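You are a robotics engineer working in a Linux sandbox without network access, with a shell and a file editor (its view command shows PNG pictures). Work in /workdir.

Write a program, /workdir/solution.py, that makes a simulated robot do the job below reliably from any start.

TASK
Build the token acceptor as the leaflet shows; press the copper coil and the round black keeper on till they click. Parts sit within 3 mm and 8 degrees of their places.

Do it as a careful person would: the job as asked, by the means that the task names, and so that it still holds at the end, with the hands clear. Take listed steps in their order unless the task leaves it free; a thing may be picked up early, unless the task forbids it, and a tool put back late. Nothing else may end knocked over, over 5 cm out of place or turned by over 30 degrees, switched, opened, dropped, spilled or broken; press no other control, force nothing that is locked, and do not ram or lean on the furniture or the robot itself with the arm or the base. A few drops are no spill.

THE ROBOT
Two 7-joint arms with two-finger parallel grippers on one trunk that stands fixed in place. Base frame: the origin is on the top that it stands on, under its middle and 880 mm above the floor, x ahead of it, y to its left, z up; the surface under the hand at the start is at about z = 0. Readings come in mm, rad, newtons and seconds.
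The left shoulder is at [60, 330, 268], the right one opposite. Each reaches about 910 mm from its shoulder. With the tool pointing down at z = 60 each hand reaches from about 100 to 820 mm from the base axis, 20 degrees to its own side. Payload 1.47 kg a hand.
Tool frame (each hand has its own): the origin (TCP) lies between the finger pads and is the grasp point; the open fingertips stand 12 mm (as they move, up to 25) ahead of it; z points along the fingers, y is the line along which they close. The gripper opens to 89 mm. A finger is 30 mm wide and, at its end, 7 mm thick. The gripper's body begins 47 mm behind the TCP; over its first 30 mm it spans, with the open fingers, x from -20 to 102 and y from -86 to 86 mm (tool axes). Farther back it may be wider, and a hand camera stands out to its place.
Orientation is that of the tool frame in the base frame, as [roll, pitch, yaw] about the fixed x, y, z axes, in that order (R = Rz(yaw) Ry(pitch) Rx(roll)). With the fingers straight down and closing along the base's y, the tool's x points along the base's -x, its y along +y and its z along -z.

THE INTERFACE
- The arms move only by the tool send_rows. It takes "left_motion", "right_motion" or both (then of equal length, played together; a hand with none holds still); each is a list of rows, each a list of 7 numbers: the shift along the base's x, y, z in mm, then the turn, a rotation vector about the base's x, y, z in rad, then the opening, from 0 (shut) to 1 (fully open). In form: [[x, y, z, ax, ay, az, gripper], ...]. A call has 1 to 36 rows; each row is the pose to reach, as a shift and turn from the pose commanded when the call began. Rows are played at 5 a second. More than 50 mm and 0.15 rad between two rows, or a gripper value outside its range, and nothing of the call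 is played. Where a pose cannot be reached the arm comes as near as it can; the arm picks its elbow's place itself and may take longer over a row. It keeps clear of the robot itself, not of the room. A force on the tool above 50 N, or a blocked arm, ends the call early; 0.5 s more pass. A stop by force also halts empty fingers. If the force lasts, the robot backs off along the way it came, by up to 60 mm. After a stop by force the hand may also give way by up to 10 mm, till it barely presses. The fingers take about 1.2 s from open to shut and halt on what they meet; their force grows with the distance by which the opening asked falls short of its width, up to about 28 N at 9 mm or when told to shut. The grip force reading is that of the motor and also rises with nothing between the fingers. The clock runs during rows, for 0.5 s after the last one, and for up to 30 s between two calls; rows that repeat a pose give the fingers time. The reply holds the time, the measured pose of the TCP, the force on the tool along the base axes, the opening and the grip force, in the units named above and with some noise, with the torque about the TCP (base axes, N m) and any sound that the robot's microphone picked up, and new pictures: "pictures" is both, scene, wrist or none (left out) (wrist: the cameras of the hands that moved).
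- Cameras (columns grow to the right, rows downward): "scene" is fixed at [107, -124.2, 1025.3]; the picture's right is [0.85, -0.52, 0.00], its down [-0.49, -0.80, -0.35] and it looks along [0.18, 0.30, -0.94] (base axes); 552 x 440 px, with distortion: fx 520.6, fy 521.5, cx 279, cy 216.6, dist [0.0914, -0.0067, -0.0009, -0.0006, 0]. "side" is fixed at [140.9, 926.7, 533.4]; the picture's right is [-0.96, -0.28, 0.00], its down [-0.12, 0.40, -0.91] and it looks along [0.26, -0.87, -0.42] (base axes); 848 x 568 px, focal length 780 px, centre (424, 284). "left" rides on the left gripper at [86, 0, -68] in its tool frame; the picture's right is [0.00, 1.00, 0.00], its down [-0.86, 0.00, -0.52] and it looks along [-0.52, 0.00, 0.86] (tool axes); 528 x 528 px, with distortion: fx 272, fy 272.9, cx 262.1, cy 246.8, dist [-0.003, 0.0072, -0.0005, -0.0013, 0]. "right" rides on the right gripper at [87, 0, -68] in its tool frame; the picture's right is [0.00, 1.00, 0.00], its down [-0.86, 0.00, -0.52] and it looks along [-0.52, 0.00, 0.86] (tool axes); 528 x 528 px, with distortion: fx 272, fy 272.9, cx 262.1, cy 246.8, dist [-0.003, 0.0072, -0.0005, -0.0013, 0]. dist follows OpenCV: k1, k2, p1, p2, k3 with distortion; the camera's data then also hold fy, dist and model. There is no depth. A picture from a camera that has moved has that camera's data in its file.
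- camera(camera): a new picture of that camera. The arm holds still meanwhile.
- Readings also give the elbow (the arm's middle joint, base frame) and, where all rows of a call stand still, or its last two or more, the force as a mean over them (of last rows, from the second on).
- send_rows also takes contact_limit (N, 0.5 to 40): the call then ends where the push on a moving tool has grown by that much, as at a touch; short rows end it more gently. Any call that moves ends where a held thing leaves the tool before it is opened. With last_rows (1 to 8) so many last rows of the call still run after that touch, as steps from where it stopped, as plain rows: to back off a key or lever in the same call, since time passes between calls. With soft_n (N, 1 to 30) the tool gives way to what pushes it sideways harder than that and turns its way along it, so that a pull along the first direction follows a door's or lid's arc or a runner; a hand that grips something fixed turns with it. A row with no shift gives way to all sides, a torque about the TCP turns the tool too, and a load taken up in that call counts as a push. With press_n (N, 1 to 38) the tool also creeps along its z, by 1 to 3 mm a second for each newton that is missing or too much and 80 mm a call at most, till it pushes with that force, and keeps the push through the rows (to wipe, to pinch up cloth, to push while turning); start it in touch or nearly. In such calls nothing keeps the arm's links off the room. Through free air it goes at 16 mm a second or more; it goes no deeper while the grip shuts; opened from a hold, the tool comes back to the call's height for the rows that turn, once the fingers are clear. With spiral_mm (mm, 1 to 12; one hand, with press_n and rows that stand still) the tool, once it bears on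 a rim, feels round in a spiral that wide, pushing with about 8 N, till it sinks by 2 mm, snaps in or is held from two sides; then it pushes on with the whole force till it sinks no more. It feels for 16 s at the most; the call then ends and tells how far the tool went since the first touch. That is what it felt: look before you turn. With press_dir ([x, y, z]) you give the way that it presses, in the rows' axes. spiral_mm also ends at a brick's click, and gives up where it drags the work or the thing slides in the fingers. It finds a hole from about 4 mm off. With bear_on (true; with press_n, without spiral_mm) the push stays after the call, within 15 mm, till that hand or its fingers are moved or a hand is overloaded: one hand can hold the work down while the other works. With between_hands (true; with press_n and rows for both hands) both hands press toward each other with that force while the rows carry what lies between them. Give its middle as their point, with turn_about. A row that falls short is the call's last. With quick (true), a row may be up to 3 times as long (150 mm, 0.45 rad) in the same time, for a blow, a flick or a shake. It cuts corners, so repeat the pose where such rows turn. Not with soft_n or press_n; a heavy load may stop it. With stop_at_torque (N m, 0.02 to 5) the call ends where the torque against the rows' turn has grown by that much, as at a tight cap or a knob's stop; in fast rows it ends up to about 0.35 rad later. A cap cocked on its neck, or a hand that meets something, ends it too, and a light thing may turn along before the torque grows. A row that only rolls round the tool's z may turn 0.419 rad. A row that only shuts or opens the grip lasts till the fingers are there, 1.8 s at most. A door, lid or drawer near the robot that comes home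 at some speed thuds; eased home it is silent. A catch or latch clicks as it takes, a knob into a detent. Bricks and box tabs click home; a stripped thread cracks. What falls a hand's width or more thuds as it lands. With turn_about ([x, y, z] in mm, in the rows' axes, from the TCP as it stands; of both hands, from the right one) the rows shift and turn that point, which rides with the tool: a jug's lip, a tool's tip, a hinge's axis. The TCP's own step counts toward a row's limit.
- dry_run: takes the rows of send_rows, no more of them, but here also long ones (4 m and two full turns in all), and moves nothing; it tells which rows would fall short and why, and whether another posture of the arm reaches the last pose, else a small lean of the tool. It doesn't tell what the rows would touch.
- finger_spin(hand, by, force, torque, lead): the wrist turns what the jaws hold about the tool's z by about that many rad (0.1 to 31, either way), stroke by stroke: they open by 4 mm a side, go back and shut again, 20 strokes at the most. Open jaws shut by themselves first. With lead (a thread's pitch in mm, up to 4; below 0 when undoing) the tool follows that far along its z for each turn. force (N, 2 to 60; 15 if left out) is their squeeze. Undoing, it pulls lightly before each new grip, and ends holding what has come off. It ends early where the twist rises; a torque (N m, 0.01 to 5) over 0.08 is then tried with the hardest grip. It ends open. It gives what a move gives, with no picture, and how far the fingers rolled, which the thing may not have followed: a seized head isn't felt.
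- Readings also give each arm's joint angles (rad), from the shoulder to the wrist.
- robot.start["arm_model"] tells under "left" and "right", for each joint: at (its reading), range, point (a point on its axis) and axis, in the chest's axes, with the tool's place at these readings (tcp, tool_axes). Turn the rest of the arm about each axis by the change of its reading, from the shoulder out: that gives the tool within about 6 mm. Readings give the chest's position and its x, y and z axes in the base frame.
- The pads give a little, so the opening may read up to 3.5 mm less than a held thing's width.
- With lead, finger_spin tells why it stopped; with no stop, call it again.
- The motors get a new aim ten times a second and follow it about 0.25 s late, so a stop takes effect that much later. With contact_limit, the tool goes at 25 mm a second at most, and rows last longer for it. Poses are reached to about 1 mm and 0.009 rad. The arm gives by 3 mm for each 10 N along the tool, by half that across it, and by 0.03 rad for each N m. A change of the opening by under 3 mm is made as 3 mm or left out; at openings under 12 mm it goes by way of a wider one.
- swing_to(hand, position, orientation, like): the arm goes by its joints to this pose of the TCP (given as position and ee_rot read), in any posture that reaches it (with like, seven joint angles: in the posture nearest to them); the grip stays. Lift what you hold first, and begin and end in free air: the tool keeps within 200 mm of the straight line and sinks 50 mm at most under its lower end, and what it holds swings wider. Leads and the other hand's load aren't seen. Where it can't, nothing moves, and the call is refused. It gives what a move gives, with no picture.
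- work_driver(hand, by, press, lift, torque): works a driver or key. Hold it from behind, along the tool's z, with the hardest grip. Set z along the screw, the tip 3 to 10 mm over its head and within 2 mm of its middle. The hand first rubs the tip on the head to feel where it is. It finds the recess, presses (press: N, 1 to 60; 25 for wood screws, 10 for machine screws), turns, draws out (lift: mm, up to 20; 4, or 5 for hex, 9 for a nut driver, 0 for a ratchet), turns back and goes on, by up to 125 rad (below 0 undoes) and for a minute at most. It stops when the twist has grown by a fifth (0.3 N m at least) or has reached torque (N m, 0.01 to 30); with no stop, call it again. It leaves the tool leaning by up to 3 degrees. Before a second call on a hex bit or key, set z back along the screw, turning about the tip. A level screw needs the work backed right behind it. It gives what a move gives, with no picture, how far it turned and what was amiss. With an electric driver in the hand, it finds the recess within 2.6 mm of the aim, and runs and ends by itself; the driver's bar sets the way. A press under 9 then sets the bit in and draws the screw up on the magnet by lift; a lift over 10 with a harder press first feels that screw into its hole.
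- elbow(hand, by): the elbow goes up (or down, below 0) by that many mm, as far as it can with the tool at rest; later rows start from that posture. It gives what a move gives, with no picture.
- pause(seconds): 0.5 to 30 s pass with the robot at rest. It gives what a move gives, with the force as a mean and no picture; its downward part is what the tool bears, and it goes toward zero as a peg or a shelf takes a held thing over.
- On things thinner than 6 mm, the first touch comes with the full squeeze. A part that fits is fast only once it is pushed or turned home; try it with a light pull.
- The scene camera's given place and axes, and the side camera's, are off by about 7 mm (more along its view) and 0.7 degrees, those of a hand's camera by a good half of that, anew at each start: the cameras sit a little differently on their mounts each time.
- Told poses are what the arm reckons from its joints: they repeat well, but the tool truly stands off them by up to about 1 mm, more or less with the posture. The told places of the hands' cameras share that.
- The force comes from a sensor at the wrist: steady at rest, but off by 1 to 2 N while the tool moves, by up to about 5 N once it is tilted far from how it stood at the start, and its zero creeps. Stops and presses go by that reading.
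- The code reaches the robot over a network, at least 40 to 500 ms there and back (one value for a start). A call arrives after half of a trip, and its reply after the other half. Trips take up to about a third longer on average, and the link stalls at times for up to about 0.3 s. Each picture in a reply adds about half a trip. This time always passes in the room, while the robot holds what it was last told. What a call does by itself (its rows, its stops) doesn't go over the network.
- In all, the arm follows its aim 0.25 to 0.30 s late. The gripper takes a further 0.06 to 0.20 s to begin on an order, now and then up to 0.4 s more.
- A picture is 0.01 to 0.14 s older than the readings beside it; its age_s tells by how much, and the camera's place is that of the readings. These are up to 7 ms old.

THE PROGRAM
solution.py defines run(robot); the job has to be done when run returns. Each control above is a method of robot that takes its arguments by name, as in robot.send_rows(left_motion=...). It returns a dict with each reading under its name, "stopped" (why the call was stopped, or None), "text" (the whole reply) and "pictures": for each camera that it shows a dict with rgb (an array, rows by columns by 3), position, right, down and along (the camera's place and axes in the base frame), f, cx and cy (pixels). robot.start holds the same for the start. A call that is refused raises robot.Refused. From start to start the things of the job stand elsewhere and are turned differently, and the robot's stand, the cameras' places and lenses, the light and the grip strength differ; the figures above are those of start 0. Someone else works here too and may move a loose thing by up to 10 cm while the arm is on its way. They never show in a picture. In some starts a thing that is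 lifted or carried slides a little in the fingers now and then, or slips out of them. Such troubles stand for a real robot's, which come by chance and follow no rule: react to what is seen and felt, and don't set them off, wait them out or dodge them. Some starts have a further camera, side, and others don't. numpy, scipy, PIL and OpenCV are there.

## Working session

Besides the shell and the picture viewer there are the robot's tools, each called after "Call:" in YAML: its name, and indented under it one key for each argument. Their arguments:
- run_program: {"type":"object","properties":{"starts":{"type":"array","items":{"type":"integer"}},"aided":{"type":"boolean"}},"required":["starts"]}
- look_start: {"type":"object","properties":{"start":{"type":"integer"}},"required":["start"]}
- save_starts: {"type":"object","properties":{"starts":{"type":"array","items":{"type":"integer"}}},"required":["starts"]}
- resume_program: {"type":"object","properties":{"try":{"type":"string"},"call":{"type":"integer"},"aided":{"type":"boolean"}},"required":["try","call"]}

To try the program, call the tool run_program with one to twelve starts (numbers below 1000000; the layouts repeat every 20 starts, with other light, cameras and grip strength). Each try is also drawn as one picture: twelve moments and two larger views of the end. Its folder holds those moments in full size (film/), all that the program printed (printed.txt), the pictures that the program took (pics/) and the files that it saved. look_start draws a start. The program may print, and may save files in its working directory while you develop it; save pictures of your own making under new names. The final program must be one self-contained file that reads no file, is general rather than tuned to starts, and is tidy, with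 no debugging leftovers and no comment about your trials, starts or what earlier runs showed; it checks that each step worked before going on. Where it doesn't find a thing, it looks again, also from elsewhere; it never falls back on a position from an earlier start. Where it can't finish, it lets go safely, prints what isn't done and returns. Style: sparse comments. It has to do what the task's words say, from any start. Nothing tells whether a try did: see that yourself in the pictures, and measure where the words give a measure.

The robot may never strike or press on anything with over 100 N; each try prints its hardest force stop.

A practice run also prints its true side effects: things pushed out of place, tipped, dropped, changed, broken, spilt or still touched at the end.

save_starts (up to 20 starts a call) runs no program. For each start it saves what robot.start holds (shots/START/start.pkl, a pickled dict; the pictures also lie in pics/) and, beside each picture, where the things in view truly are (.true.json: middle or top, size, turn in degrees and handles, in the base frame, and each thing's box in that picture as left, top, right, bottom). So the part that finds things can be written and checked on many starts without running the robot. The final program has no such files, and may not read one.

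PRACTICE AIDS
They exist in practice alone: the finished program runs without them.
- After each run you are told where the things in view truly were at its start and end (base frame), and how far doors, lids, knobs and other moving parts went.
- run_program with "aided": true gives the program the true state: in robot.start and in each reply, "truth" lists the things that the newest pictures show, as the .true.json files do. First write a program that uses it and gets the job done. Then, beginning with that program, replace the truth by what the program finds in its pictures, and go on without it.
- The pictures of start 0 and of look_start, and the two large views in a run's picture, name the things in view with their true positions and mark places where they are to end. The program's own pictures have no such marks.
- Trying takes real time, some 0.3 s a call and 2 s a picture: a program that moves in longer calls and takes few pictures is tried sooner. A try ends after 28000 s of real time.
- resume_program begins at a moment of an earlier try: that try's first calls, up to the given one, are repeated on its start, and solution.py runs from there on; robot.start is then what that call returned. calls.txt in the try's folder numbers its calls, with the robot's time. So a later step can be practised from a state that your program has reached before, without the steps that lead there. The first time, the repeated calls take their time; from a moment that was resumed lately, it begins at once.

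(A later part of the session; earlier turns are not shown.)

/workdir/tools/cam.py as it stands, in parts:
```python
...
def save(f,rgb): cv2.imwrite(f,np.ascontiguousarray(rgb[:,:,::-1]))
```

```bash
cd /workdir && cat tools/v.py | head -40; cat tools/dev.py; cat src/z_dev.py; python - <<'E'
from PIL import Image
import glob
fs=[f'runs/027_start866/pics/{n:03d}_left.png' for n in (82,84,89,96,99,113,115,119,131,144,156,168)]
W=Image.new('RGB',(4*400,3*400))
for i,f in enumerate(fs):
    W.paste(Image.open(f).resize((400,400)),((i%4)*400,(i//4)*400))
W.save('/tmp/m866.png')
E
```

```text
from off import *
# v.py RUN n,n,n [x0 y0 x1 y1 scale]
run=sys.argv[1]; box_=tuple(map(int,sys.argv[3:7])) or (130,130,400,380); sc=float(sys.argv[7]) if len(sys.argv)>7 else 1.6
ims=[]
for n in sys.argv[2].split(','):
    e=pickle.load(open(f'/workdir/runs/{run}/views/{int(n):03d}.pkl','rb'))
    v=View(e['pic'],e['mount']); im=draw(v,[],box_,sc); cv2.putText(im,n,(4,16),0,0.6,(255,255,255),2); ims.append(im)
sheet(ims,max(1,1500//ims[0].shape[1]))
import sys, shutil, os, glob, time
# usage: dev.py [state file]; freezes src into a snapshot and points solution.py at it
snap='/workdir/snaps/%d'%time.time(); os.makedirs(snap)
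for f in glob.glob('/workdir/src/*.py'): shutil.copy(f,snap)
state=os.path.abspath(sys.argv[1]) if len(sys.argv)>1 and sys.argv[1]!='-' else None
tweak=sys.argv[2] if len(sys.argv)>2 else '{}'
open('/workdir/solution.py','w').write(f'''import os, sys
os.environ["OMP_NUM_THREADS"]=os.environ["OPENBLAS_NUM_THREADS"]="1"
sys.path.insert(0, "{snap}")
import g_job, z_dev
def run(robot):
    robot = z_dev.Spy(robot); z_dev.TWEAK.update({tweak})
    if {state!r}:
        job = z_dev.resumed(g_job.Job, g_job.PARTS, robot, {state!r})
        g_job.Job = lambda robot: job; job.survey = lambda: None
    g_job.run(robot)
''')
import pickle, time, os, json
import numpy as np
STATE = dict(calls=0, truth={}, n=0, t=0.0, shots=[])
def fmt(v):
    if isinstance(v, np.ndarray):
        if v.shape == (6,): return np.array2string(v[:3], precision=1, suppress_small=True) + np.array2string(np.degrees(v[3:]), precision=1, suppress_small=True)
        return np.array2string(v, precision=2, suppress_small=True)
    if isinstance(v, (float, np.floating)): return '%.2f' % v
    if isinstance(v, (tuple, list)): return '(' + ' '.join(map(fmt, v)) + ')'
    return str(v).replace('\n', ' | ')
def note(*a):
    with open('log.txt', 'a') as f: f.write('%d %.0fs p%d ' % (STATE['calls'], STATE['t'], STATE['n']) + ' '.join(map(fmt, a)) + '\n')
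def keep(job, hand, picture):
    STATE['n'] += 1
    os.makedirs('views', exist_ok=True)
    pickle.dump(dict(pic=picture, side=hand.side, tool=hand.now, gap=hand.gap, mount=hand.mount, board=job.bench.board, chassis=job.bench.chassis, held=getattr(hand,'held',None) if hand.opening==0 else None,
                     seated=[p.name for p in job.seated], loose={p.name: T for p, T in job.loose.items()}, truth=dict(STATE['truth'])),
                open('views/%03d.pkl' % STATE['n'], 'wb'))
def checkpoint(job):
    d = dict(board=job.bench.board, chassis=job.bench.chassis, loose={p.name: T for p, T in job.loose.items()}, seated=[p.name for p in job.seated],
             clicked=[p.name for p in job.clicked], calls=STATE['calls'],
             hands=[{k: v for k, v in vars(h).items() if k not in ('robot',)} for h in job.hands])
    pickle.dump(d, open('state%d.pkl' % STATE['calls'], 'wb'))
    note('checkpoint')
class Spy:
    def __init__(self, robot):
        self.robot, self.start, self.Refused = robot, robot.start, robot.Refused
        self.take(robot.start)
    def take(self, r):
        STATE['t'] = r.get('t', STATE['t'])
        for t in r.get('truth', []): STATE['truth'][t['name']] = t
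    def __getattr__(self, name):
        def call(**k):
            STATE['calls'] += 1
            try: r = getattr(self.robot, name)(**k)
            except self.Refused as e:
                note('REFUSED', name, str(e)[:200]); raise
            self.take(r)
            with open('texts.txt', 'a') as f: f.write('--- %d %s %s\n%s\n' % (STATE['calls'], name, {a: b for a, b in k.items() if 'motion' not in a}, r.get('text')))
            return r
        return call
def resumed(Job, PARTS, robot, path):
    d = pickle.load(open(path, 'rb')); by = {p.name: p for p in PARTS}
    import e_hand
    job = Job.__new__(Job); job.robot = robot; job.bench = e_hand.Bench(d['board']); job.bench.chassis = d['chassis']
    job.loose = {by[n]: T for n, T in d['loose'].items()}; job.seated = [by[n] for n in d['seated']]; job.clicked = {by[n] for n in d['clicked']}
    job.hands = []; job.last_seen = {}
    for h in d['hands']:
        hand = e_hand.Hand.__new__(e_hand.Hand); vars(hand).update(h); hand.robot = robot; job.hands.append(hand)
        if d.get('reread'): hand.read(robot.start); hand.aim = hand.now; hand.opening = hand.gap / 88.7
    STATE['calls'] = d['calls']
    return job
TWEAK = {}

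DROPPED = set()
def sabotage(part, plan, goals):
    """TWEAK['drop'] = {part name or '*': (low, high)}: lets the part fall once, that far along its way."""
    span = TWEAK.get('drop', {}).get(part.name, TWEAK.get('drop', {}).get('*'))
    if span and part.name not in DROPPED and len(goals) > 2 and plan.final:
        DROPPED.add(part.name); hand = plan.hand
        poses = hand.route(goals); k = max(2, int(round(np.random.uniform(*span) * len(poses))))
        hand.move(*poses[1:k:3], poses[k - 1], stride=120) if False else [hand.send(poses[i:min(i + 22, k)]) for i in range(0, k, 22)]
        note('TROUBLE (dropped on purpose)', part.name, hand.now[:3, 3])
        hand.set_gap(plan.width + 8); hand.set_gap(0)
        import e_hand
        raise e_hand.Trouble('dropped')
```

View /tmp/m866.png

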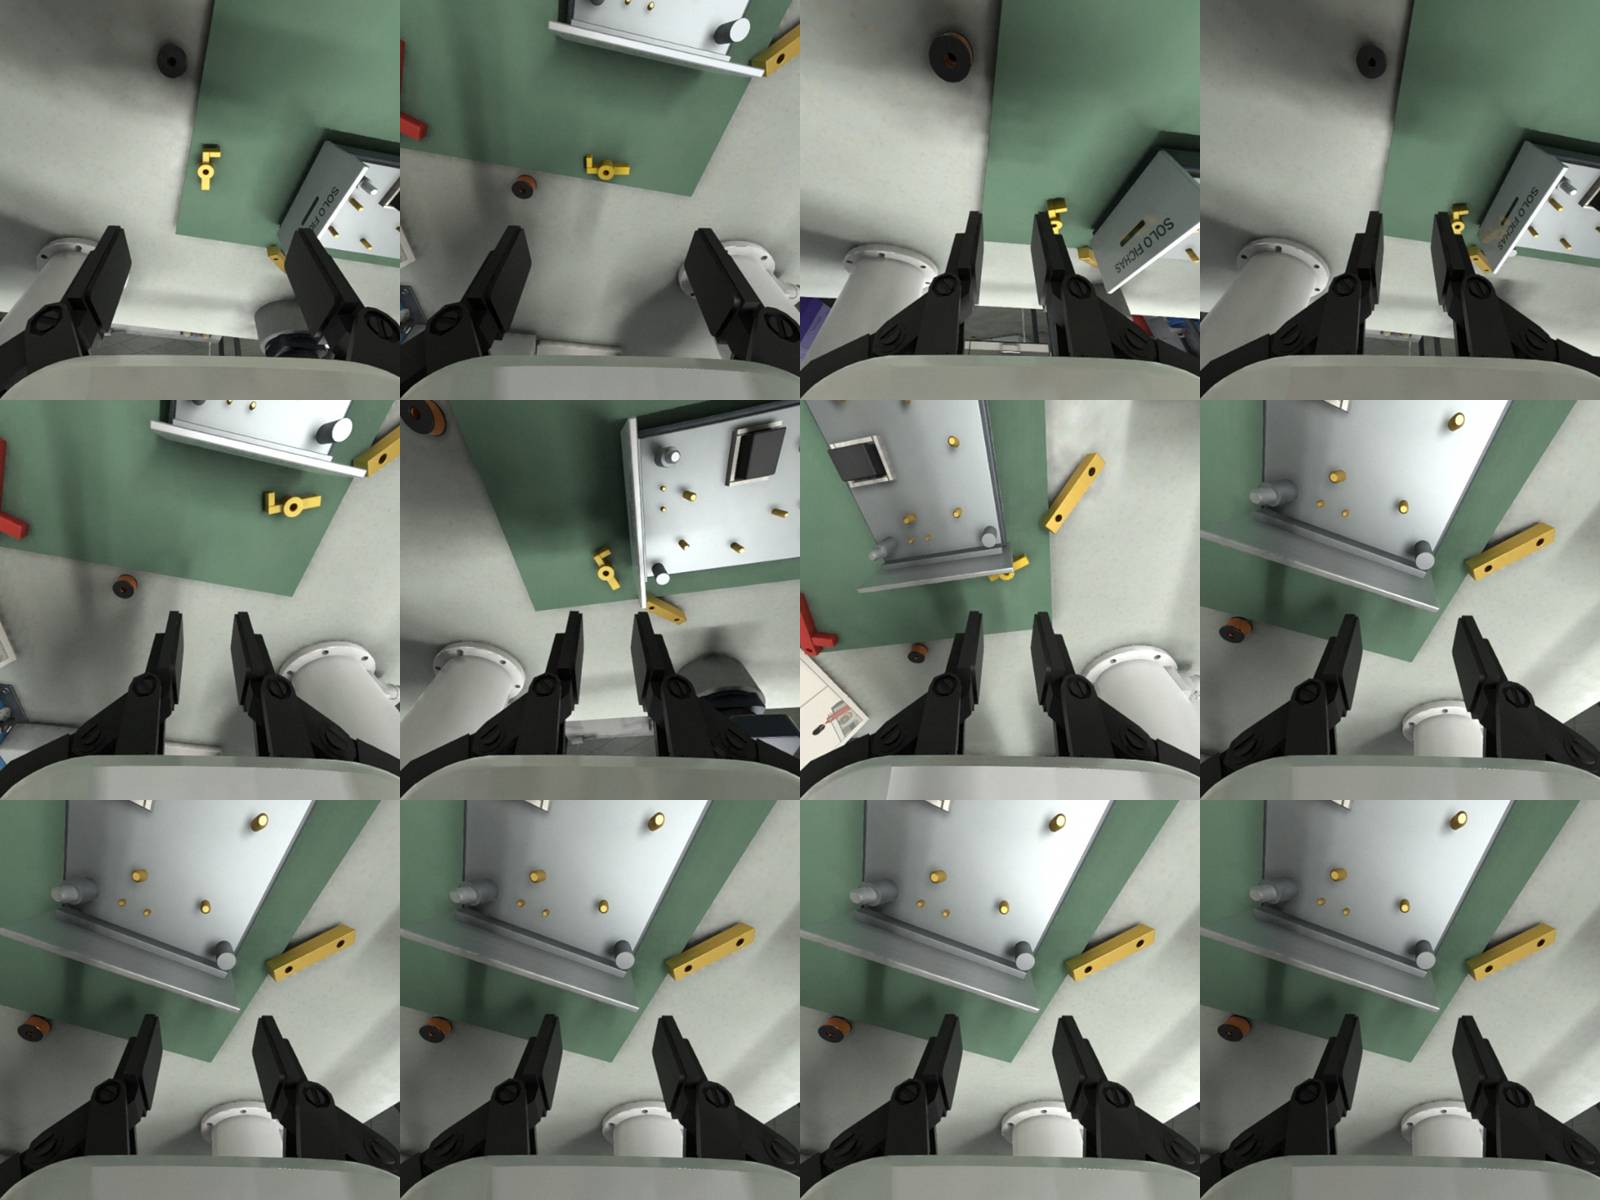

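```bash
cd /workdir && cat src/f_plan.py src/e_hand.py
```

```text
from d_find import *
from e_hand import *


# ---------------------------------------------------------------- choosing how to take a part and where to put it

NEVER = 1e3
RELEASE = 3.5


class Relief:
    """A height map of things (shape, pose), a cell to the millimetre, for finding room for the hand."""

    CORNER, CELLS = np.array([-200.0, -800.0]), np.array([1000, 1600])

    def __init__(self, things):
        self.top = np.zeros(self.CELLS, np.float32)
        hulls = [carry(T, hull) for shape, T in things for hull in shape.hulls]
        for hull in sorted(hulls, key=lambda hull: hull[:, 2].max()):
            outline = cv2.convexHull(np.round((hull[:, :2] - self.CORNER)[:, ::-1] * 16).astype(np.int32))
            cv2.fillConvexPoly(self.top, outline, float(hull[:, 2].max()), shift=4)
        self.levels = [(cv2.dilate(self.top, cv2.getStructuringElement(cv2.MORPH_ELLIPSE, (2 * side + 1,) * 2)) + over, cost)
                       for side, over, cost in ((0, 0.8, NEVER), (1, 1.4, 3.0), (3, 2.0, 1.2), (7, 2.0, 0.4))]
        self.ceiling = cv2.dilate(self.levels[-1][0], np.ones((61, 61), np.uint8)).ravel()

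    def cells(self, points):
        index = np.clip(np.round(points[..., :2] - self.CORNER).astype(int), 0, self.CELLS - 1)
        return index[..., 0] * self.CELLS[1] + index[..., 1]

    def crowding(self, R, positions, *gaps):
        """The cost of the hand's nearness to things, for each position of the TCP."""
        points = np.vstack([underside(R, gap) for gap in gaps])
        centre = np.r_[(positions.min(0) + positions.max(0))[:2] / 2, positions[:, 2].min()]
        points = positions[:, None] + points[points[:, 2] + centre[2] < self.ceiling[self.cells(points + centre)]]
        cells = self.cells(points)
        return sum(cost * (points[..., 2] < level.ravel()[cells]).any(1) for level, cost in self.levels)

    def level_spots(self, points, radius):
        """Those of the points with bare level ground all around, put down on it."""
        window = np.ones((2 * int(radius) + 1,) * 2, np.uint8)
        high, low = (spread(self.top, window).ravel()[self.cells(points)] for spread in (cv2.dilate, cv2.erode))
        return np.c_[points[:, :2], high][(high - low < 0.5) & (high < BOARD_TOP + 0.5)]


def underside(R, gap):
    points, normals = gripper(gap, True).skin
    return points[normals @ R[2] < -0.005] @ R.T


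def pad_places(part, R, width, rough):
    """Where the pads may close on the part with the tool turned by R in the part's frame: TCPs and costs."""
    extent = (part.shape.corners - part.middle) @ R
    x = np.arange(np.floor(extent[:, 0].min()), extent[:, 0].max() + 1)
    z = np.arange(np.floor(extent[:, 2].min()), extent[:, 2].max() + 1, 0.5)
    x, z = (grid.ravel() for grid in np.meshgrid(x, z))
    enter, leave = part.shape.spans(part.middle + np.outer(x, R[:, 0]) + np.outer(z, R[:, 2]), R[:, 1])
    met = enter < leave
    solid = met.any(1)
    x, z = x[solid], z[solid]
    near, far = np.where(met, enter, np.inf).min(1)[solid], np.where(met, leave, -np.inf).max(1)[solid]
    if rough:
        step, reach = 4.0 if part is PLATE else 2.0, np.abs(x).max() + 12
    else:
        step, reach = 4.0 if part.is_round else 1.0 if part is ROCKER else 2.0, min(24, np.abs(x).max() + 9)
    along = np.arange(-52, 53, step)
    along = along[np.abs(along) <= reach]
    along, tip = (grid.ravel() for grid in np.meshgrid(along, np.arange(z.max() + 2.5, z.min() + 4.4, -1.0)[-40:]))
    beside, beyond = np.abs(x - along[:, None]), z - tip[:, None]
    swept = (beside < 16.2) & (beyond < 1.8)
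    low, high = np.where(swept, near, 1e3).min(1), np.where(swept, far, -1e3).max(1)
    touch = (beside < 14.5) & (beyond < -0.9) & (near < low[:, None] + 0.7) & (far > high[:, None] - 0.7)
    count = np.maximum(touch.sum(1), 1)
    mean_x, mean_z = touch @ x / count, touch @ z / count
    spread_x, spread_z = (np.sqrt(np.maximum(touch @ v ** 2 / count - mean ** 2, 0.01)) for v, mean in ((x, mean_x), (z, mean_z)))
    cost = ((3.2 / np.hypot(spread_x, spread_z)) ** 2 + (2.2 / spread_z) ** 2 + (np.hypot(mean_x, mean_z) / 10) ** 2
            + ((mean_x - along) / 10) ** 2)
    least, dearest, off_middle = (6, 45, 13) if rough else (12, 9, 10.5)
    good = (np.abs(high - low - width) < 0.8) & (count > least) & (cost < dearest) & (np.abs(mean_x - along) < off_middle)
    return part.middle + np.c_[along, (low + high) / 2, tip - fingertip(width)][good] @ R.T, cost[good]


def strain(hand, T):
    """The cost of a tool pose to the arm."""
    twist, fold, lean = abs(hand.twist(T)), hand.fold(T), angle(T[:3, 2], -Z)
    if twist > 148 or fold < 98:
        return NEVER
    return (twist / 105) ** 4 + (max(0.0, 140 - fold) / 16) ** 2 + (lean / 25) ** 2


def off_upright(part, R):
    return min(angle(R @ twin[:3, 2], Z) for twin in part.alike)


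class Plan:
    """A way to take a part: the tool's pose at the pick, the part's pose in the tool, the tool's pose at letting go."""

    def __init__(self, cost, hand, pick, held, width, gap, release, final):
        self.cost, self.hand, self.pick, self.held = cost, hand, pick, held
        self.width, self.gap, self.release, self.final = width, gap, release, final

    def resemblance(self, other):
        """From 0 for another hand or another spot to 1 for the same pick."""
        distance, degrees = apart(self.pick, other.pick)
        if self.hand is not other.hand or distance > 45:
            return 0.0
        return 0.15 + 0.25 * (degrees < 15) + 0.6 * (degrees < 15 and distance < 6 and self.final == other.final)


class Planner:
    def __init__(self, part, T, bench, relief, hands, rough=False):
        if part.is_round and angle(T[:3, 2], Z) % 177 > 3:
            side = unit(np.cross(Z, T[:3, 2]))
            T = pose(np.c_[np.cross(side, T[:3, 2]), side, T[:3, 2]], T[:3, 3])
        self.part, self.T, self.bench, self.relief, self.hands, self.rough = part, T, bench, relief, hands, rough
        self.picks = list(self._picks())

    def _picks(self):
        """Tool turns that reach the part, each with its TCPs, their costs and the openings to come with."""
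        part, T = self.part, self.T
        leans = (0, -12, -24, 12, 24) + (-36, -48, 36, 48) * self.rough
        for (axis, width), sign in itertools.product([*part.grips, *part.pinches * self.rough], (1, -1)):
            closing = sign * T[:3, :3] @ axis
            if abs(closing[2]) > (0.75 if self.rough else 0.62):
                continue
            down = unit(closing[2] * closing - Z)
            level = np.c_[np.cross(closing, down), closing, down]
            up = -level.T @ max((T[:3, :3] @ twin[:3, 2] for twin in part.alike), key=lambda way: way[2])
            square = np.degrees(np.arctan2(up[0], up[2]))
            tilts = [square] if abs(square) < 42 else []
            for tilt in tilts + [tilt for tilt in leans if not tilts or abs(tilt - square) > 5]:
                R = level @ turn(Y, tilt)
                if min(strain(hand, pose(R, part.centre(T) - 20 * R[:, 2])) for hand in self.hands) >= NEVER:
                    continue
                places, costs = pad_places(part, T[:3, :3].T @ R, width, self.rough)
                places, costs = carry(T, places), costs + 5 * (width > 30) + 10 * self.rough
                if not len(places):
                    continue
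                gaps = np.minimum(width + np.array([15, 9, 5]), WIDEST)
                room = np.array([self.relief.crowding(R, places, width, gap) + extra for gap, extra in zip(gaps, (0, 0.7, 2.5))])
                costs = costs + room.min(0) + self.relief.crowding(R, places - 22 * R[:, 2], gaps[0]) * (down @ R[:, 2] < 0.99)
                if costs.min() < NEVER:
                    good = costs < NEVER
                    yield R, places[good], costs[good], width, gaps[room.argmin(0)][good]

    def _seats(self):
        seated = self.bench.seat(self.part)
        yaws = range(0, 360, 30) if self.part.is_round else [0]
        return [seated @ pose(turn(Z, yaw)) @ twin for yaw in yaws for twin in self.part.alike]

    def direct(self):
        """Plans that take the part to its place."""
        plans = []
        for R, places, costs, width, gaps in self.picks:
            for goal in self._seats():
                motion = goal @ inv(self.T)
                turned, ends = motion[:3, :3] @ R, carry(motion, places)
                lean = angle(turned[:, 2], -Z)
                best = costs.argmin()
                efforts = [strain(hand, pose(R, places[best])) + strain(hand, pose(turned, ends[best])) + extra
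                           for hand, extra in self.hands.items()] if lean < 27 else [NEVER]
                if min(efforts) >= NEVER:
                    continue
                blocked = self.relief.crowding(turned, ends, width + RELEASE) >= NEVER
                total = costs + self.relief.crowding(turned, ends, width) + NEVER * blocked + (lean / 8) ** 2
                n = total.argmin()
                pick = pose(R, places[n])
                plans += [Plan(total[n] + effort, hand, pick, inv(pick) @ self.T, width, gaps[n], motion @ pick, True)
                          for hand, effort in zip(self.hands, efforts) if total[n] + effort < NEVER]
        return sorted(plans, key=lambda plan: plan.cost)

    def _outlook(self, hand, R, spot):
        """The cost of the work that is left when the part is let go at spot, turned by R."""
        part, bearing = self.part, hand.bearing(spot)
        off = off_upright(part, R)
        if off < 36:
            seated = self.bench.seat(part)
            wanted = pose(turn(Z, bearing - hand.bearing(seated[:3, 3])) @ seated[:3, :3])
            return (off / 15) ** 2 + (apart(part.nearest(pose(R), wanted), wanted)[1] / 110) ** 2
        if off > 126:
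            return 70.0
        ways = [R @ twin[:3, 2] for twin in part.alike if abs((R @ twin[:3, 2])[2]) < 0.6]
        aside = min((abs(wrapped(np.degrees(np.arctan2(way[1], way[0])) - bearing)) for way in ways), default=180)
        topples = part is ROCKER and abs(R[2, 0]) > 0.7
        return 35 + ((off - 90) / 15) ** 2 + (aside / 80) ** 2 + 15 * topples

    def _releases(self, hand, R, held):
        """Tool turns for putting the part down, as (twist, lean): levelled, as it lay, or tipped over."""
        def all_round(R):
            return [(twist, turn(Z, -heading_of(pose(R))) @ R) for twist in range(-120, 121, 30)]

        up = max((R @ held @ twin[:3, 2] for twin in self.part.alike), key=lambda way: way[2])
        if self.rough:
            levelling = Rotation.from_matrix(aligning(up, Z)).as_rotvec()
            turns = Rotation.from_rotvec(np.outer(np.linspace(1, 0, 11), levelling)).as_matrix() @ R
            return all_round(min(turns, key=lambda R: max(angle(R[:, 2], -Z), 46)))
        if angle(up, Z) < 45:
            return all_round(aligning(up, Z) @ R)
        return all_round(R) + [(-hand.sign * twist, tool((0, 0, 0), 0, tilt)[:3, :3])
                               for twist in (90, 65, 110) for tilt in (44, 52, 59)]

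    def aside(self):
        """Plans that put the part down on a free spot, turned so that it is easier to take."""
        part, options = self.part, []
        grid = np.stack(np.meshgrid(np.arange(-70, 150, 15), np.arange(-300, 301, 15), [0]), -1).reshape(-1, 3)
        extent = np.linalg.norm(part.shape.corners - part.middle, axis=1).max()
        spots = np.vstack([np.c_[found, np.full(len(found), cost)] for margin, cost in ((30, 0), (16, 1.5), (3, 5))
                           for found in [self.relief.level_spots(carry(self.bench.board, grid), extent + margin)]])
        for (R, places, costs, width, gaps), (hand, extra) in itertools.product(self.picks, self.hands.items()):
            effort = strain(hand, pose(R, places[costs.argmin()])) + extra
            if effort >= NEVER:
                continue
            held = R.T @ self.T[:3, :3]
            outline = (carry(self.T, part.shape.corners)[None] - places[:, None]) @ R
            for twist, level in self._releases(hand, R, held):
                lowest = (outline @ level[2]).min(1)
                drop = np.maximum(0, lowest - underside(level, width)[:, 2].min() + 2.2)
                total = costs + (drop / 3) ** 2
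                n = total.argmin()
                outlook = self._outlook(hand, turn(Z, twist) @ level @ held, hand.shoulder + X)
                options.append((total[n] + effort + outlook + (twist / 130) ** 2 + max(0, angle(level[:, 2], -Z) - 44) / 12,
                                hand, pose(R, places[n]), width, gaps[n], twist, level, drop[n] - lowest[n]))
        plans = []
        for cost, hand, pick, width, gap, twist, level, height in sorted(options, key=lambda option: option[0])[:20]:
            reach = np.linalg.norm(spots[:, :2] - hand.shoulder[:2], axis=1)
            costs = (spots[:, 3] + ((reach - 340) / 70) ** 2 + np.linalg.norm(spots[:, :2] - pick[:2, 3], axis=1) / 400
                     + np.maximum(0, carry(inv(self.bench.board), spots[:, :3])[:, 0] - 95) / 10)
            held, found = inv(pick) @ self.T, []
            for n in np.argsort(costs)[:60]:
                R = turn(Z, hand.bearing(spots[n]) + twist) @ level
                release = pose(R, spots[n, :3] - R @ part.centre(held) * [1, 1, 0] + height * Z)
                room = self.relief.crowding(R, release[None, :3, 3], width, min(width + 14, WIDEST))[0]
                if room < NEVER and hand.fold(release) > 150 and hand.wrist(release)[0] < 420:
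                    found.append(Plan(cost + costs[n] + room, hand, pick, held, width, gap, release, False))
            plans += sorted(found, key=lambda plan: plan.cost)[:2]
        return sorted(plans, key=lambda plan: plan.cost)
from c_view import *


# ---------------------------------------------------------------- moving the hands

DOWN = np.diag([1.0, -1.0, -1.0])
WIDEST = 88.7
TRAVEL, CARRY = 150.0, 135.0


class Trouble(Exception):
    """A step did not go as meant."""


def tool(position, heading, tilt=0.0):
    """A tool pose with the hand camera toward heading, tilted so that the camera rises."""
    return pose(turn(Z, heading) @ turn(Y, -tilt) @ DOWN, position)


def heading_of(T):
    return np.degrees(np.arctan2(T[1, 1], T[0, 1])) + 90


def backed(T, distance):
    return shifted(T, -distance * T[:3, 2])


def raised(T, height=TRAVEL):
    return shifted(T, Z * max(0.0, height - T[2, 3]))


def across(A, B, hanging):
    """Corners of the way on which points are carried from A to B; the tool turns upright and leans only at the ends."""
    height = np.clip(95 - min((hanging @ T[2, :3]).min() for T in (A, B)), CARRY, 175)
    A, B = raised(A, height), raised(B, height)
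    upright = [tool(T[:3, 3], heading_of(T)) for T in (A, B) if angle(T[:3, 2], -Z) > 30]
    return [A, *upright, B]


def wrapped(degrees):
    return (degrees + 180) % 360 - 180


class Hand:
    def __init__(self, robot, side):
        self.robot, self.side = robot, side
        self.sign = 1 if side == "left" else -1
        self.shoulder = np.add(robot.start["chest position"], robot.start["arm_model"][side]["point"][0])
        self.opening, self.mount, self.clicked = 1.0, np.eye(4), False
        self.read(robot.start)
        self.aim = self.now
        self.camera = inv(self.now) @ camera_pose(robot.start["pictures"][side])

    def read(self, reply):
        self.reply, self.parked = reply, False
        self.now = pose(Rotation.from_euler("xyz", reply[self.side + "_ee_rot"]).as_matrix(),
                        reply[self.side + "_position"])
        self.gap = reply[self.side + "_finger_gap"]
        self.clicked |= any(sound in str(reply.get("heard", "")) for sound in ("snap", "click"))

    def bearing(self, point):
        return np.degrees(np.arctan2(point[1] - self.shoulder[1], point[0] - self.shoulder[0]))

    def twist(self, T):
        """The wrist's turn from the camera pointing away from the arm's foot."""
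        return wrapped(heading_of(T) - self.bearing(T[:3, 3]))

    def over(self, point, twist, tilt=0.0):
        return tool(point, self.bearing(point) + twist, tilt)

    def wrist(self, T):
        back = backed(T, 247)[:3, 3]
        inward = self.shoulder - back
        return back + 76 * unit(inward - (inward @ T[:3, 2]) * T[:3, 2])

    def fold(self, T):
        """Distance from shoulder to wrist; under about 135 mm the elbow has to swing aside."""
        return np.linalg.norm(self.wrist(T) - self.shoulder)

    def _leg(self, A, B, twist, stride, swing):
        """Poses from A to B with soft ends; the wrist turns the way that keeps it off its stop."""
        R, start, end = A[:3, :3], A[:3, 3], B[:3, 3]
        spin = self.twist(B) + self.bearing(end) - twist - self.bearing(start)
        rest = Rotation.from_matrix((turn(Z, spin) @ R).T @ B[:3, :3]).as_rotvec()
        steps = max(np.linalg.norm(end - start) / stride, (abs(spin) + np.degrees(np.linalg.norm(rest))) / swing)
        count = int(np.ceil(steps)) + (2 if steps > 0.5 else 1)
        pace = np.minimum(1, np.minimum(np.arange(count) + 1, count - np.arange(count)) / 2)
        least = min(np.linalg.norm((p - self.shoulder)[:2]) for p in (start, end, self.shoulder + 235 * X))
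        poses = []
        for share in np.cumsum(pace) / pace.sum():
            point = start + share * (end - start)
            outward = (point - self.shoulder) * [1, 1, 0]
            point = point + unit(outward) * max(0.0, least - np.linalg.norm(outward))
            poses.append(pose(turn(Z, share * spin) @ R @ Rotation.from_rotvec(share * rest).as_matrix(), point))
        return poses

    def route(self, goals, stride=36.0, swing=7.5):
        joint = self.sign * np.degrees(self.reply[self.side + "_joint angles"][6])
        A, twist, poses = self.aim, joint + wrapped(self.twist(self.aim) - joint), []
        for B in goals:
            poses += self._leg(A, B, twist, stride, swing)
            A, twist = B, self.twist(B)
        return poses

    def _rows(self, poses):
        return {self.side + "_motion": [[*map(float, offset(T, self.aim)), self.opening] for T in poses]}

    def send(self, poses, **options):
        self.read(self.robot.send_rows(**self._rows(poses), **options))
        self.aim = poses[-1]
        distance, degrees = apart(self.now, self.aim)
        if self.reply["stopped"] or distance > 4 or degrees > 2.5:
            self.aim = self.now
            return False
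        return True

    def move(self, *goals, stride=36.0):
        poses = self.route(goals, stride) + [goals[-1]]
        for first in range(0, len(poses), 22):
            if not self.send(poses[first:first + 22]):
                raise Trouble(f"the {self.side} arm did not get there ({self.reply['stopped'] or 'out of reach'})")
        self.aim = nudged(self.aim, 0.15 * offset(self.now, self.aim))

    def settle(self, goal):
        """Go to goal, making up for what the arm falls short of it."""
        self.move(nudged(goal, 0.5 * offset(self.aim, self.now)))
        for _ in range(2):
            miss = offset(goal, self.now)
            if np.linalg.norm(miss[:2]) < 0.45 and np.linalg.norm(miss[3:]) < 0.009:
                break
            self.send([nudged(self.aim, 0.7 * miss)] * 2)

    def feel(self, *goals, force, stride):
        """Go on through goals; True where a touch ends that early."""
        poses = self.route(goals, stride) + [goals[-1]]
        return not all(self.send(poses[first:first + 36], contact_limit=force) for first in range(0, len(poses), 36))

    def push(self, poses, force, **options):
        """Bear down with a force through the poses, a little toward the arm's foot, since the arm gives outward."""
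        inward = unit((self.shoulder - self.aim[:3, 3]) * [1, 1, 0])
        self.send(poses, press_n=force, press_dir=unit(0.18 * inward - Z).tolist(), **options)

    def ease(self, distance):
        """Come up from a push and take up the measured pose again."""
        self.send([shifted(self.aim, share * distance * Z) for share in (0.3, 0.7, 1, 1)])
        self.aim = self.now

    def way_to(self, goal):
        """Corners of a way over everything on the table."""
        if np.linalg.norm((goal - self.aim)[:2, 3]) < 12 and apart(goal, self.aim)[1] < 6:
            return [goal]
        corners = [raised(self.aim)] if self.aim[2, 3] < TRAVEL - 8 else []
        return corners + ([raised(goal)] if goal[2, 3] < TRAVEL - 8 else []) + [goal]

    def travel(self, goal, stride=36.0):
        """Go to goal over everything on the table; the long leg goes by joints, with the elbow kept back."""
        corners = self.way_to(goal)
        top = 1 if len(corners) > 1 and self.aim[2, 3] < TRAVEL - 8 else 0
        if np.linalg.norm((goal - self.aim)[:2, 3]) < 60:
            return self.move(*corners, stride=stride)
        if top:
            self.move(corners[0], stride=stride)
        self.swing(corners[top])
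        if corners[top + 1:]:
            self.move(goal, stride=stride)

    def swing(self, T):
        lean = np.clip((np.linalg.norm((self.wrist(T) - self.shoulder)[:2]) - 365) / 260, -1, 0.6)
        swivel = np.interp(T[0, 3], [260, 440], [0, -0.9])
        like = [-self.sign * np.radians(self.bearing(T[:3, 3])) - swivel * np.cos(lean), lean, swivel,
                min(2.35 - 0.9 * lean, 3.0), 0, 0.9, self.sign * np.radians(self.twist(T))]
        angles = Rotation.from_matrix(T[:3, :3]).as_euler("xyz")
        try:
            self.read(self.robot.swing_to(hand=self.side, position=T[:3, 3].tolist(), orientation=angles.tolist(),
                                          like=[float(q) for q in like]))
        except self.robot.Refused:
            return self.move(T)
        self.aim = self.now if self.reply["stopped"] else T
        if self.reply["stopped"]:
            raise Trouble(f"the {self.side} arm did not get there ({self.reply['stopped']})")

    def can_reach(self, *goals):
        routes = [self.route(goals, stride, stride / 5) for stride in (100, 150, 250, 400)]
        try:
            text = self.robot.dry_run(**self._rows(next((poses for poses in routes if len(poses) <= 36), goals)))["text"]
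        except self.robot.Refused:
            return False
        return "fall short" not in text

    def set_gap(self, gap):
        self.opening = float(np.clip(gap / WIDEST, 0, 1))
        self.read(self.robot.send_rows(**self._rows([self.aim] * 2)))

    def park(self):
        self.travel(self.over(np.r_[self.shoulder[:2] + [220, 150 * self.sign], TRAVEL], 0))
        self.parked = True
```

```bash
cd /workdir && cat src/a_geom.py src/b_models.py; python - <<'E'
from PIL import Image
import glob
fs=[f'runs/027_start866/pics/{n:03d}_left.png' for n in (175,177,181,193,205,212,214,218)]
W=Image.new('RGB',(4*400,2*400))
for i,f in enumerate(fs):
    W.paste(Image.open(f).resize((400,400)),((i%4)*400,(i//4)*400))
W.save('/tmp/m866.png')
E
```

```text
import functools
import itertools

import cv2
import numpy as np
from scipy import ndimage
from scipy.spatial.transform import Rotation

X, Y, Z = np.eye(3)


# ---------------------------------------------------------------- poses and solids

def turn(axis, degrees):
    return Rotation.from_rotvec(np.radians(degrees) * np.asarray(axis, float)).as_matrix()


def pose(R=None, p=(0, 0, 0)):
    T = np.eye(4)
    T[:3, :3] = np.eye(3) if R is None else R
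    T[:3, 3] = p
    return T


def inv(T):
    return pose(T[:3, :3].T, -T[:3, :3].T @ T[:3, 3])


def carry(T, points):
    return np.asarray(points, float) @ T[:3, :3].T + T[:3, 3]


def shifted(T, shift):
    return pose(T[:3, :3], T[:3, 3] + shift)


def nudged(T, step):
    """T shifted by step[:3] and turned about its own origin by the rotation vector step[3:]."""
    return pose(Rotation.from_rotvec(step[3:]).as_matrix() @ T[:3, :3], T[:3, 3] + step[:3])


def offset(T, origin):
    return np.r_[T[:3, 3] - origin[:3, 3], Rotation.from_matrix(T[:3, :3] @ origin[:3, :3].T).as_rotvec()]


def apart(A, B):
    """Distance in mm and angle in degrees between two poses."""
    step = offset(A, B)
    return np.linalg.norm(step[:3]), np.degrees(np.linalg.norm(step[3:]))


def unit(v):
    v = np.asarray(v, float)
    return v / np.maximum(np.linalg.norm(v, axis=-1, keepdims=True), 1e-12)


def angle(a, b):
    return np.degrees(np.arccos(np.clip(unit(a) @ unit(b), -1, 1)))


def aligning(a, b):
    """The least turn that takes direction a to direction b."""
    axis = np.cross(a, b)
    if np.linalg.norm(axis) < 1e-9:
        axis = np.cross(a, X if abs(a[0]) < 0.9 else Y)
    return turn(unit(axis), angle(a, b))


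def box(x0, x1, y0, y1, z0, z1, colour=None):
    lo, hi = np.array([x0, y0, z0], float), np.array([x1, y1, z1], float)
    return False, (lo + hi) / 2, (hi - lo) / 2, colour


def rod(x, y, radius, z0, z1, colour=None):
    return True, np.array([x, y, (z0 + z1) / 2]), np.array([radius, radius, (z1 - z0) / 2]), colour


SIGNS = np.array(list(itertools.product((-1, 1), repeat=3)), float)


def circle(count):
    a = (np.arange(count) + 0.5) * 2 * np.pi / count
    return np.c_[np.cos(a), np.sin(a), np.zeros(count)]


class Shape:
    """A union of boxes and upright rods, with upright holes; smooth solids show no edges and clear ones hide nothing."""

    def __init__(self, solids, holes=(), spacing=1.2, smooth=(), clear=()):
        self.round = np.array([s[0] for s in solids])
        self.centre = np.array([s[1] for s in solids])
        self.half = np.array([s[2] for s in solids])
        self.colour = [s[3] for s in solids]
        self.holes = list(holes)
        self.spacing, self.smooth = spacing, smooth
        self.opaque = ~np.isin(np.arange(len(solids)), clear)
        self.hulls = [c + (np.r_[circle(20) - Z, circle(20) + Z] if r else SIGNS) * h for r, c, h, _ in solids]
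        self.corners = np.vstack(self.hulls)
        self.radius = np.linalg.norm(self.corners, axis=1).max()
        edges = []
        for index, (is_round, c, h, _) in enumerate(solids):
            if is_round:
                edges += [self._rim(c + s * h[2] * Z, h[0], 1, s * Z, index) for s in (-1, 1)]
                continue
            for k, sa, sb in itertools.product(range(3), (-1, 1), (-1, 1)):
                along, a, b = np.eye(3)[[k, (k + 1) % 3, (k + 2) % 3]]
                edges.append(self._line(c + (sa * a + sb * b) * h, along, h[k], sa * a, sb * b, index))
        for x, y, radius, z, side in self.holes:
            edges.append(self._rim(np.array([x, y, z]), radius, -1, side * Z, -1))
        self.edges = [np.concatenate(column) for column in zip(*edges)]

    def _line(self, middle, along, half, face_a, face_b, owner):
        count = max(1, int(round(2 * half / min(self.spacing * max(1, half / 16), 4))))
        reach = max(half - 0.9, 0)
        points = middle + np.outer(np.linspace(-reach, reach, count) if count > 1 else [0], along)
        return (points, *(np.tile(v, (count, 1)) for v in (along, face_a, face_b)), np.full(count, owner))

    def _rim(self, middle, radius, outward, face, owner):
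        count = max(8, int(round(2 * np.pi * radius / self.spacing)))
        ring = circle(count)
        return middle + radius * ring, np.cross(Z, ring), outward * ring, np.tile(face, (count, 1)), np.full(count, owner)

    def painted(self, colour):
        return np.array([own in (("black", "copper") if colour == "coil" else (colour,)) for own in self.colour])

    def outline(self, eye):
        """Edge samples seen from eye: points, tangents, the two faces' normals and the solid they belong to."""
        edges = [self.edges]
        for index in np.flatnonzero(self.round):
            c, h = self.centre[index], self.half[index]
            toward = (eye - c) * [1, 1, 0]
            distance = np.linalg.norm(toward)
            if distance > 1.5 * h[0] and h[2] > 1.2:
                for side in (-1, 1):
                    out = turn(Z, side * np.degrees(np.arccos(h[0] / distance))) @ toward / distance
                    lean = 0.5 * toward / distance
                    edges.append(self._line(c + h[0] * out, Z, h[2], out + lean, out - lean, index))
        edges = [np.concatenate(column) for column in zip(*edges)]
        return [column[~np.isin(edges[4], self.smooth)] for column in edges]

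    def skin(self):
        """Points all over the solids, closer together on thin ones, and their normals."""
        points, normals = [], []
        for c, h in zip(self.centre, self.half):
            pitch = np.clip(0.55 * h.min(), 2, 7 if h.min() < 40 else 14)
            for k, side in itertools.product(range(3), (-1, 1)):
                lines = [[side * h[k]] if j == k else np.linspace(-h[j], h[j], int(2 * h[j] / pitch) + 2) for j in range(3)]
                face = c + np.stack(np.meshgrid(*lines), -1).reshape(-1, 3)
                points.append(face)
                normals.append(np.tile(side * np.eye(3)[k], (len(face), 1)))
        return np.vstack(points), np.vstack(normals)

    def spans(self, start, way, grow=0.0):
        """Where the rays start + t * way enter and leave each solid."""
        o = np.atleast_2d(start)[:, None, :] - self.centre
        d = np.atleast_2d(way)[:, None, :]
        d = np.where(np.abs(d) < 1e-9, 1e-9, d)
        h = np.maximum(self.half + grow, 0.01)
        t0, t1 = (-h - o) / d, (h - o) / d
        near, far = np.minimum(t0, t1), np.maximum(t0, t1)
        enter, leave = near.max(2), far.min(2)
        if self.round.any():
            r = self.round
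            a = (d[..., :2] ** 2).sum(2)
            b = (o[:, r, :2] * d[..., :2]).sum(2)
            square = b * b - a * ((o[:, r, :2] ** 2).sum(2) - h[r, 0] ** 2)
            root = np.sqrt(np.maximum(square, 0))
            enter[:, r] = np.maximum(near[:, r, 2], (-b - root) / a)
            leave[:, r] = np.where(square > 0, np.minimum(far[:, r, 2], (-b + root) / a), -np.inf)
        return enter, leave

    def hides(self, points, eye, grow=-0.06):
        enter, leave = self.spans(points, eye - points, grow)
        return ((enter < leave) & (leave > 0) & (enter < 1) & self.opaque).any(1)

    def first_hit(self, start, way):
        """The solid that each ray meets first (-1 for none) and how far along."""
        enter, leave = self.spans(start, way)
        enter = np.where((enter < leave) & (leave > 0), enter, np.inf)
        depth = enter.min(1)
        return np.where(np.isfinite(depth), enter.argmin(1), -1), depth

    def distance(self, points):
        q = points[:, None, :] - self.centre
        d = np.abs(q) - self.half
        r = self.round
        d[:, r, 0] = np.hypot(q[:, r, 0], q[:, r, 1]) - self.half[r, 0]
        d[:, r, 1] = -1e3
        return (np.linalg.norm(np.maximum(d, 0), axis=2) + np.minimum(d.max(2), 0)).min(1)


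def bore(x, y, radius, z0, z1):
    return [(x, y, radius, z0, -1), (x, y, radius, z1, 1)]


from a_geom import *


# ---------------------------------------------------------------- what things look like

class Part:
    """A loose part in its own frame; place is in the chassis' frame.

    Grips are (closing axis, width); pinches are poorer ones, good only for getting the part out of a corner.
    """

    def __init__(self, name, colour, solids, holes, place, grips, pinches=(), alike=(), entry=10.0, is_round=False, **looks):
        self.name, self.colour, self.place, self.grips, self.pinches = name, colour, place, grips, pinches
        self.shape = Shape(solids, holes, **looks)
        self.alike = [pose(R) for R in (np.eye(3), *alike)]
        self.entry, self.is_round = entry, is_round
        self.patch = np.flatnonzero(self.shape.painted(colour))
        volumes = self.shape.half[self.patch].prod(1)
        self.middle = volumes @ self.shape.centre[self.patch] / volumes.sum()
        self.area = (8 * volumes.sum()) ** (2 / 3)

    def centre(self, T):
        return carry(T, self.middle)

    def nearest(self, T, other):
        """Of the poses in which the part looks as it does in T, the one nearest to other."""
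        poses = [T @ twin for twin in self.alike]
        if self.is_round:
            poses = [pose(aligning(other[:3, 2], P[:3, 2]) @ other[:3, :3], P[:3, 3]) for P in poses]
        return min(poses, key=lambda P: apart(P, other)[1])


def seat(x, y, z, yaw=0.0):
    return pose(turn(Z, yaw), (x, y, z))


HALF_TURNS = [turn(axis, 180) for axis in (X, Y, Z)]
RADIAL = [turn(Z, degrees) @ Y for degrees in range(0, 180, 20)]

MAGNET = Part("slug magnet", "black", [box(-10.75, 10.75, -7.75, 7.75, -7.75, 7.75, "black")], [], seat(28, 4, 49.5),
              [(Y, 16), (Z, 16), (X, 22)], entry=5.5,
              alike=HALF_TURNS + [turn(X, 90) @ R for R in (np.eye(3), *HALF_TURNS)])
ROCKER = Part("weighing rocker", "yellow",
              [rod(0, 0, 7.5, -7, 7, "yellow"), box(-22, -6, -4, 4, -7, 3, "yellow"),
               box(6, 18, -3, 3, -7, 3, "yellow"), box(13, 18, -13, -3, -7, 3, "yellow")],
              bore(0, 0, 2.9, -7, 7), seat(12, 40, 48.5, -90),
              [(turn(Z, degrees) @ Y, 15) for degrees in (0, -4, -8, 8)] + [(Z, 14), (X, 40)],
              [(Y, 16), (Y, 8), (Y, 6), (X, 5), (Z, 10)] + [(axis, 15) for axis in RADIAL[1:]], entry=12.5)
RAIL = Part("token rail", "yellow", [box(-31, 31, -6, 6, -6, 6, "yellow")],
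            bore(-20, 0, 3, -6, 6) + bore(20, 0, 3, -6, 6), seat(-26, 22, 47.5, 78),
            [(Y, 12), (Z, 12), (X, 62)], alike=HALF_TURNS, entry=11.5)
COIL = Part("lockout coil", "coil",
            [rod(0, 0, 10.5, -6.4, 6.4, "copper"), rod(0, 0, 11, 6.4, 7.5, "black"), rod(0, 0, 11, -7.5, -6.4, "black")],
            bore(0, 0, 3.3, -7.5, 7.5), seat(27, -28, 49), [(axis, 22) for axis in RADIAL] + [(Z, 15)],
            alike=HALF_TURNS[:1], entry=11.5, is_round=True)
SWITCH = Part("credit switch", "blue",
              [box(-15, 15, -8, 8, -6, 6, "blue"), box(-13, -8, -10.7, -8, -2.7, 2.7, "red")]
              + [box(15, 23, y - 0.6, y + 0.6, -3, 3, "yellow") for y in (-5, 0, 5)],
              bore(-9, 0, 2.4, -6, 6) + bore(9, 0, 2.4, -6, 6), seat(-9, -30, 47.5, -90),
              [(Y, 16), (Z, 12), (X, 38)], [(Y, 19)], entry=12)
PLATE = Part("gate plate", "teal", [box(-29.4, 5.4, -5.7, 5.7, 4.6, 18.4, "teal"), box(-67, 67, -46, 46, 0, 4)],
             [(x, y, 3.6, 4, 1) for x, y in ((-56, 36), (56, 36), (56, -36))], seat(0, 0, 59.5, -90), [(Y, 12)],
             [(X, 35), (Z, 4)], entry=25.5, clear=[1])
LEVER = Part("return lever", "red", [box(-45, 43, -7, 7, -5.5, 5.5, "red"), box(-26, -12, -30, -7, -5.5, 5.5, "red")],
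             bore(-36, 0, 3.6, -5.5, 5.5) + bore(36, 0, 3.6, -5.5, 5.5), seat(0, -56, 69),
             [(Y, 14), (Z, 11), (Y, 37)], [(X, 14)], entry=21.5)
KEEPER = Part("lever keeper", "black", [rod(0, 0, 7.9, -7.2, 6.4, "black"), rod(0, 0, 5, -8, 8, "black")], [(0, 0, 3.3, -8, -1)],
              seat(36, -56, 82.5), [(axis, 16) for axis in RADIAL] + [(Z, 16)], entry=10.5, is_round=True, smooth=[1])
PARTS = [MAGNET, ROCKER, RAIL, COIL, SWITCH, PLATE, LEVER, KEEPER]
PRESSED, INSIDE, ON_TOP = [COIL, KEEPER], PARTS[:5], PARTS[6:]

DECK_TOP, PLATE_TOP = 41.5, 63.5
PINS = [(-30.16, 2.44, 2.4, 50.7), (-21.84, 41.56, 2.4, 50.7), (-9, -39, 1.9, 51.2), (-9, -21, 1.9, 51.2),
        (12, 40, 2.4, 52.7), (27, -28, 2.9, 51.7), (5.5, 56, 1.2, 45.7), (18.5, 56, 1.2, 45.7)]
CHASSIS = Shape(
    [box(-48, 48, -70, 70, 36.5, DECK_TOP), box(-52, 52, -75, 75, 12, 36), box(-48, 48, 70, 74.5, 36.5, 49.5),
     box(-55, 55, 75.3, 78.6, 17.5, 73.5), box(13.5, 16, -7.5, 15.5, DECK_TOP, 47), box(40, 42.5, -7.5, 15.5, DECK_TOP, 47),
     box(16, 40, -7.5, -5, DECK_TOP, 47), box(16, 40, 13, 15.5, DECK_TOP, 47)]
    + [rod(x, y, radius, DECK_TOP, top) for x, y, radius, top in PINS]
    + [rod(x, y, 5, DECK_TOP, 59.5) for x, y in ((36, -56), (36, 56), (-36, -56), (-41, 60))]
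    + [rod(36, -56, 3, 59.5, 84.5), rod(36, 56, 3, 59.5, 68), rod(-36, -56, 3, 59.5, 68)], spacing=2)
WALLS, FIRST_PIN = (2, 3), 8
DECK = Shape([box(-48, 48, -70, 70, DECK_TOP - 0.1, DECK_TOP)], spacing=4)
BOARD_TOP = 12.0
BOARD = Shape([box(-90, 220, -190, 190, 0, BOARD_TOP)], spacing=4)
BACKDROP = Shape([box(240 + 8 * k, 400, -600, 600, 0, 11.5 * (k + 1)) for k in range(16)]
                 + [box(240, 400, -600, -65, 0, 120), box(221, 400, -600, -185, 0, 48), box(120, 400, -650, -395, 0, 160),
                    box(-200, 400, 510, 650, 0, 90), box(-200, 400, -700, -600, 0, 160)], spacing=50)
FEET = Shape([rod(60, 330, 68, 0, 260), rod(60, -330, 68, 0, 260), rod(0, 0, 50, 0, 50), rod(0, 0, 24, 0, 400),
              box(-60, 83, -27, 27, 0, 118)], spacing=50)


class Bench:
    """The frames of the work board and of the chassis, which may slide on it."""

    def __init__(self, frame):
        self.board = self.chassis = frame

    def seat(self, part):
        return self.chassis @ part.place


def fingertip(gap):
    """How far the fingertips stand ahead of the TCP."""
    return np.sqrt(55 ** 2 - (gap / 2 - 8.9) ** 2) - 30


@functools.lru_cache(200)
def gripper(gap, whole=False):
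    """The fingers and the palm in the tool's frame; whole adds the camera and the wrist."""
    tip, inner = fingertip(gap), gap / 2
    solids = [box(-half, half, *sorted([side * (inner + near), side * (inner + far)]), tip - back, tip - front)
              for side in (-1, 1) for half, near, far, back, front in
              ((15, 0, 7, 41, 0), (5, 7, 12, 12, 5), (8.5, 7, 13.5, 45, 10), (15, 3, 26, 60, 38), (15, 0, 48, 88, 58))]
    solids.append(box(-31, 31, -53, 53, -150, -46))
    if whole:
        solids += [box(68, 104, -23, 23, -95, -47), box(-58, -30, -25, 25, -140, -82), rod(0, 0, 50, -290, -150)]
    return Shape(solids, spacing=9)
```

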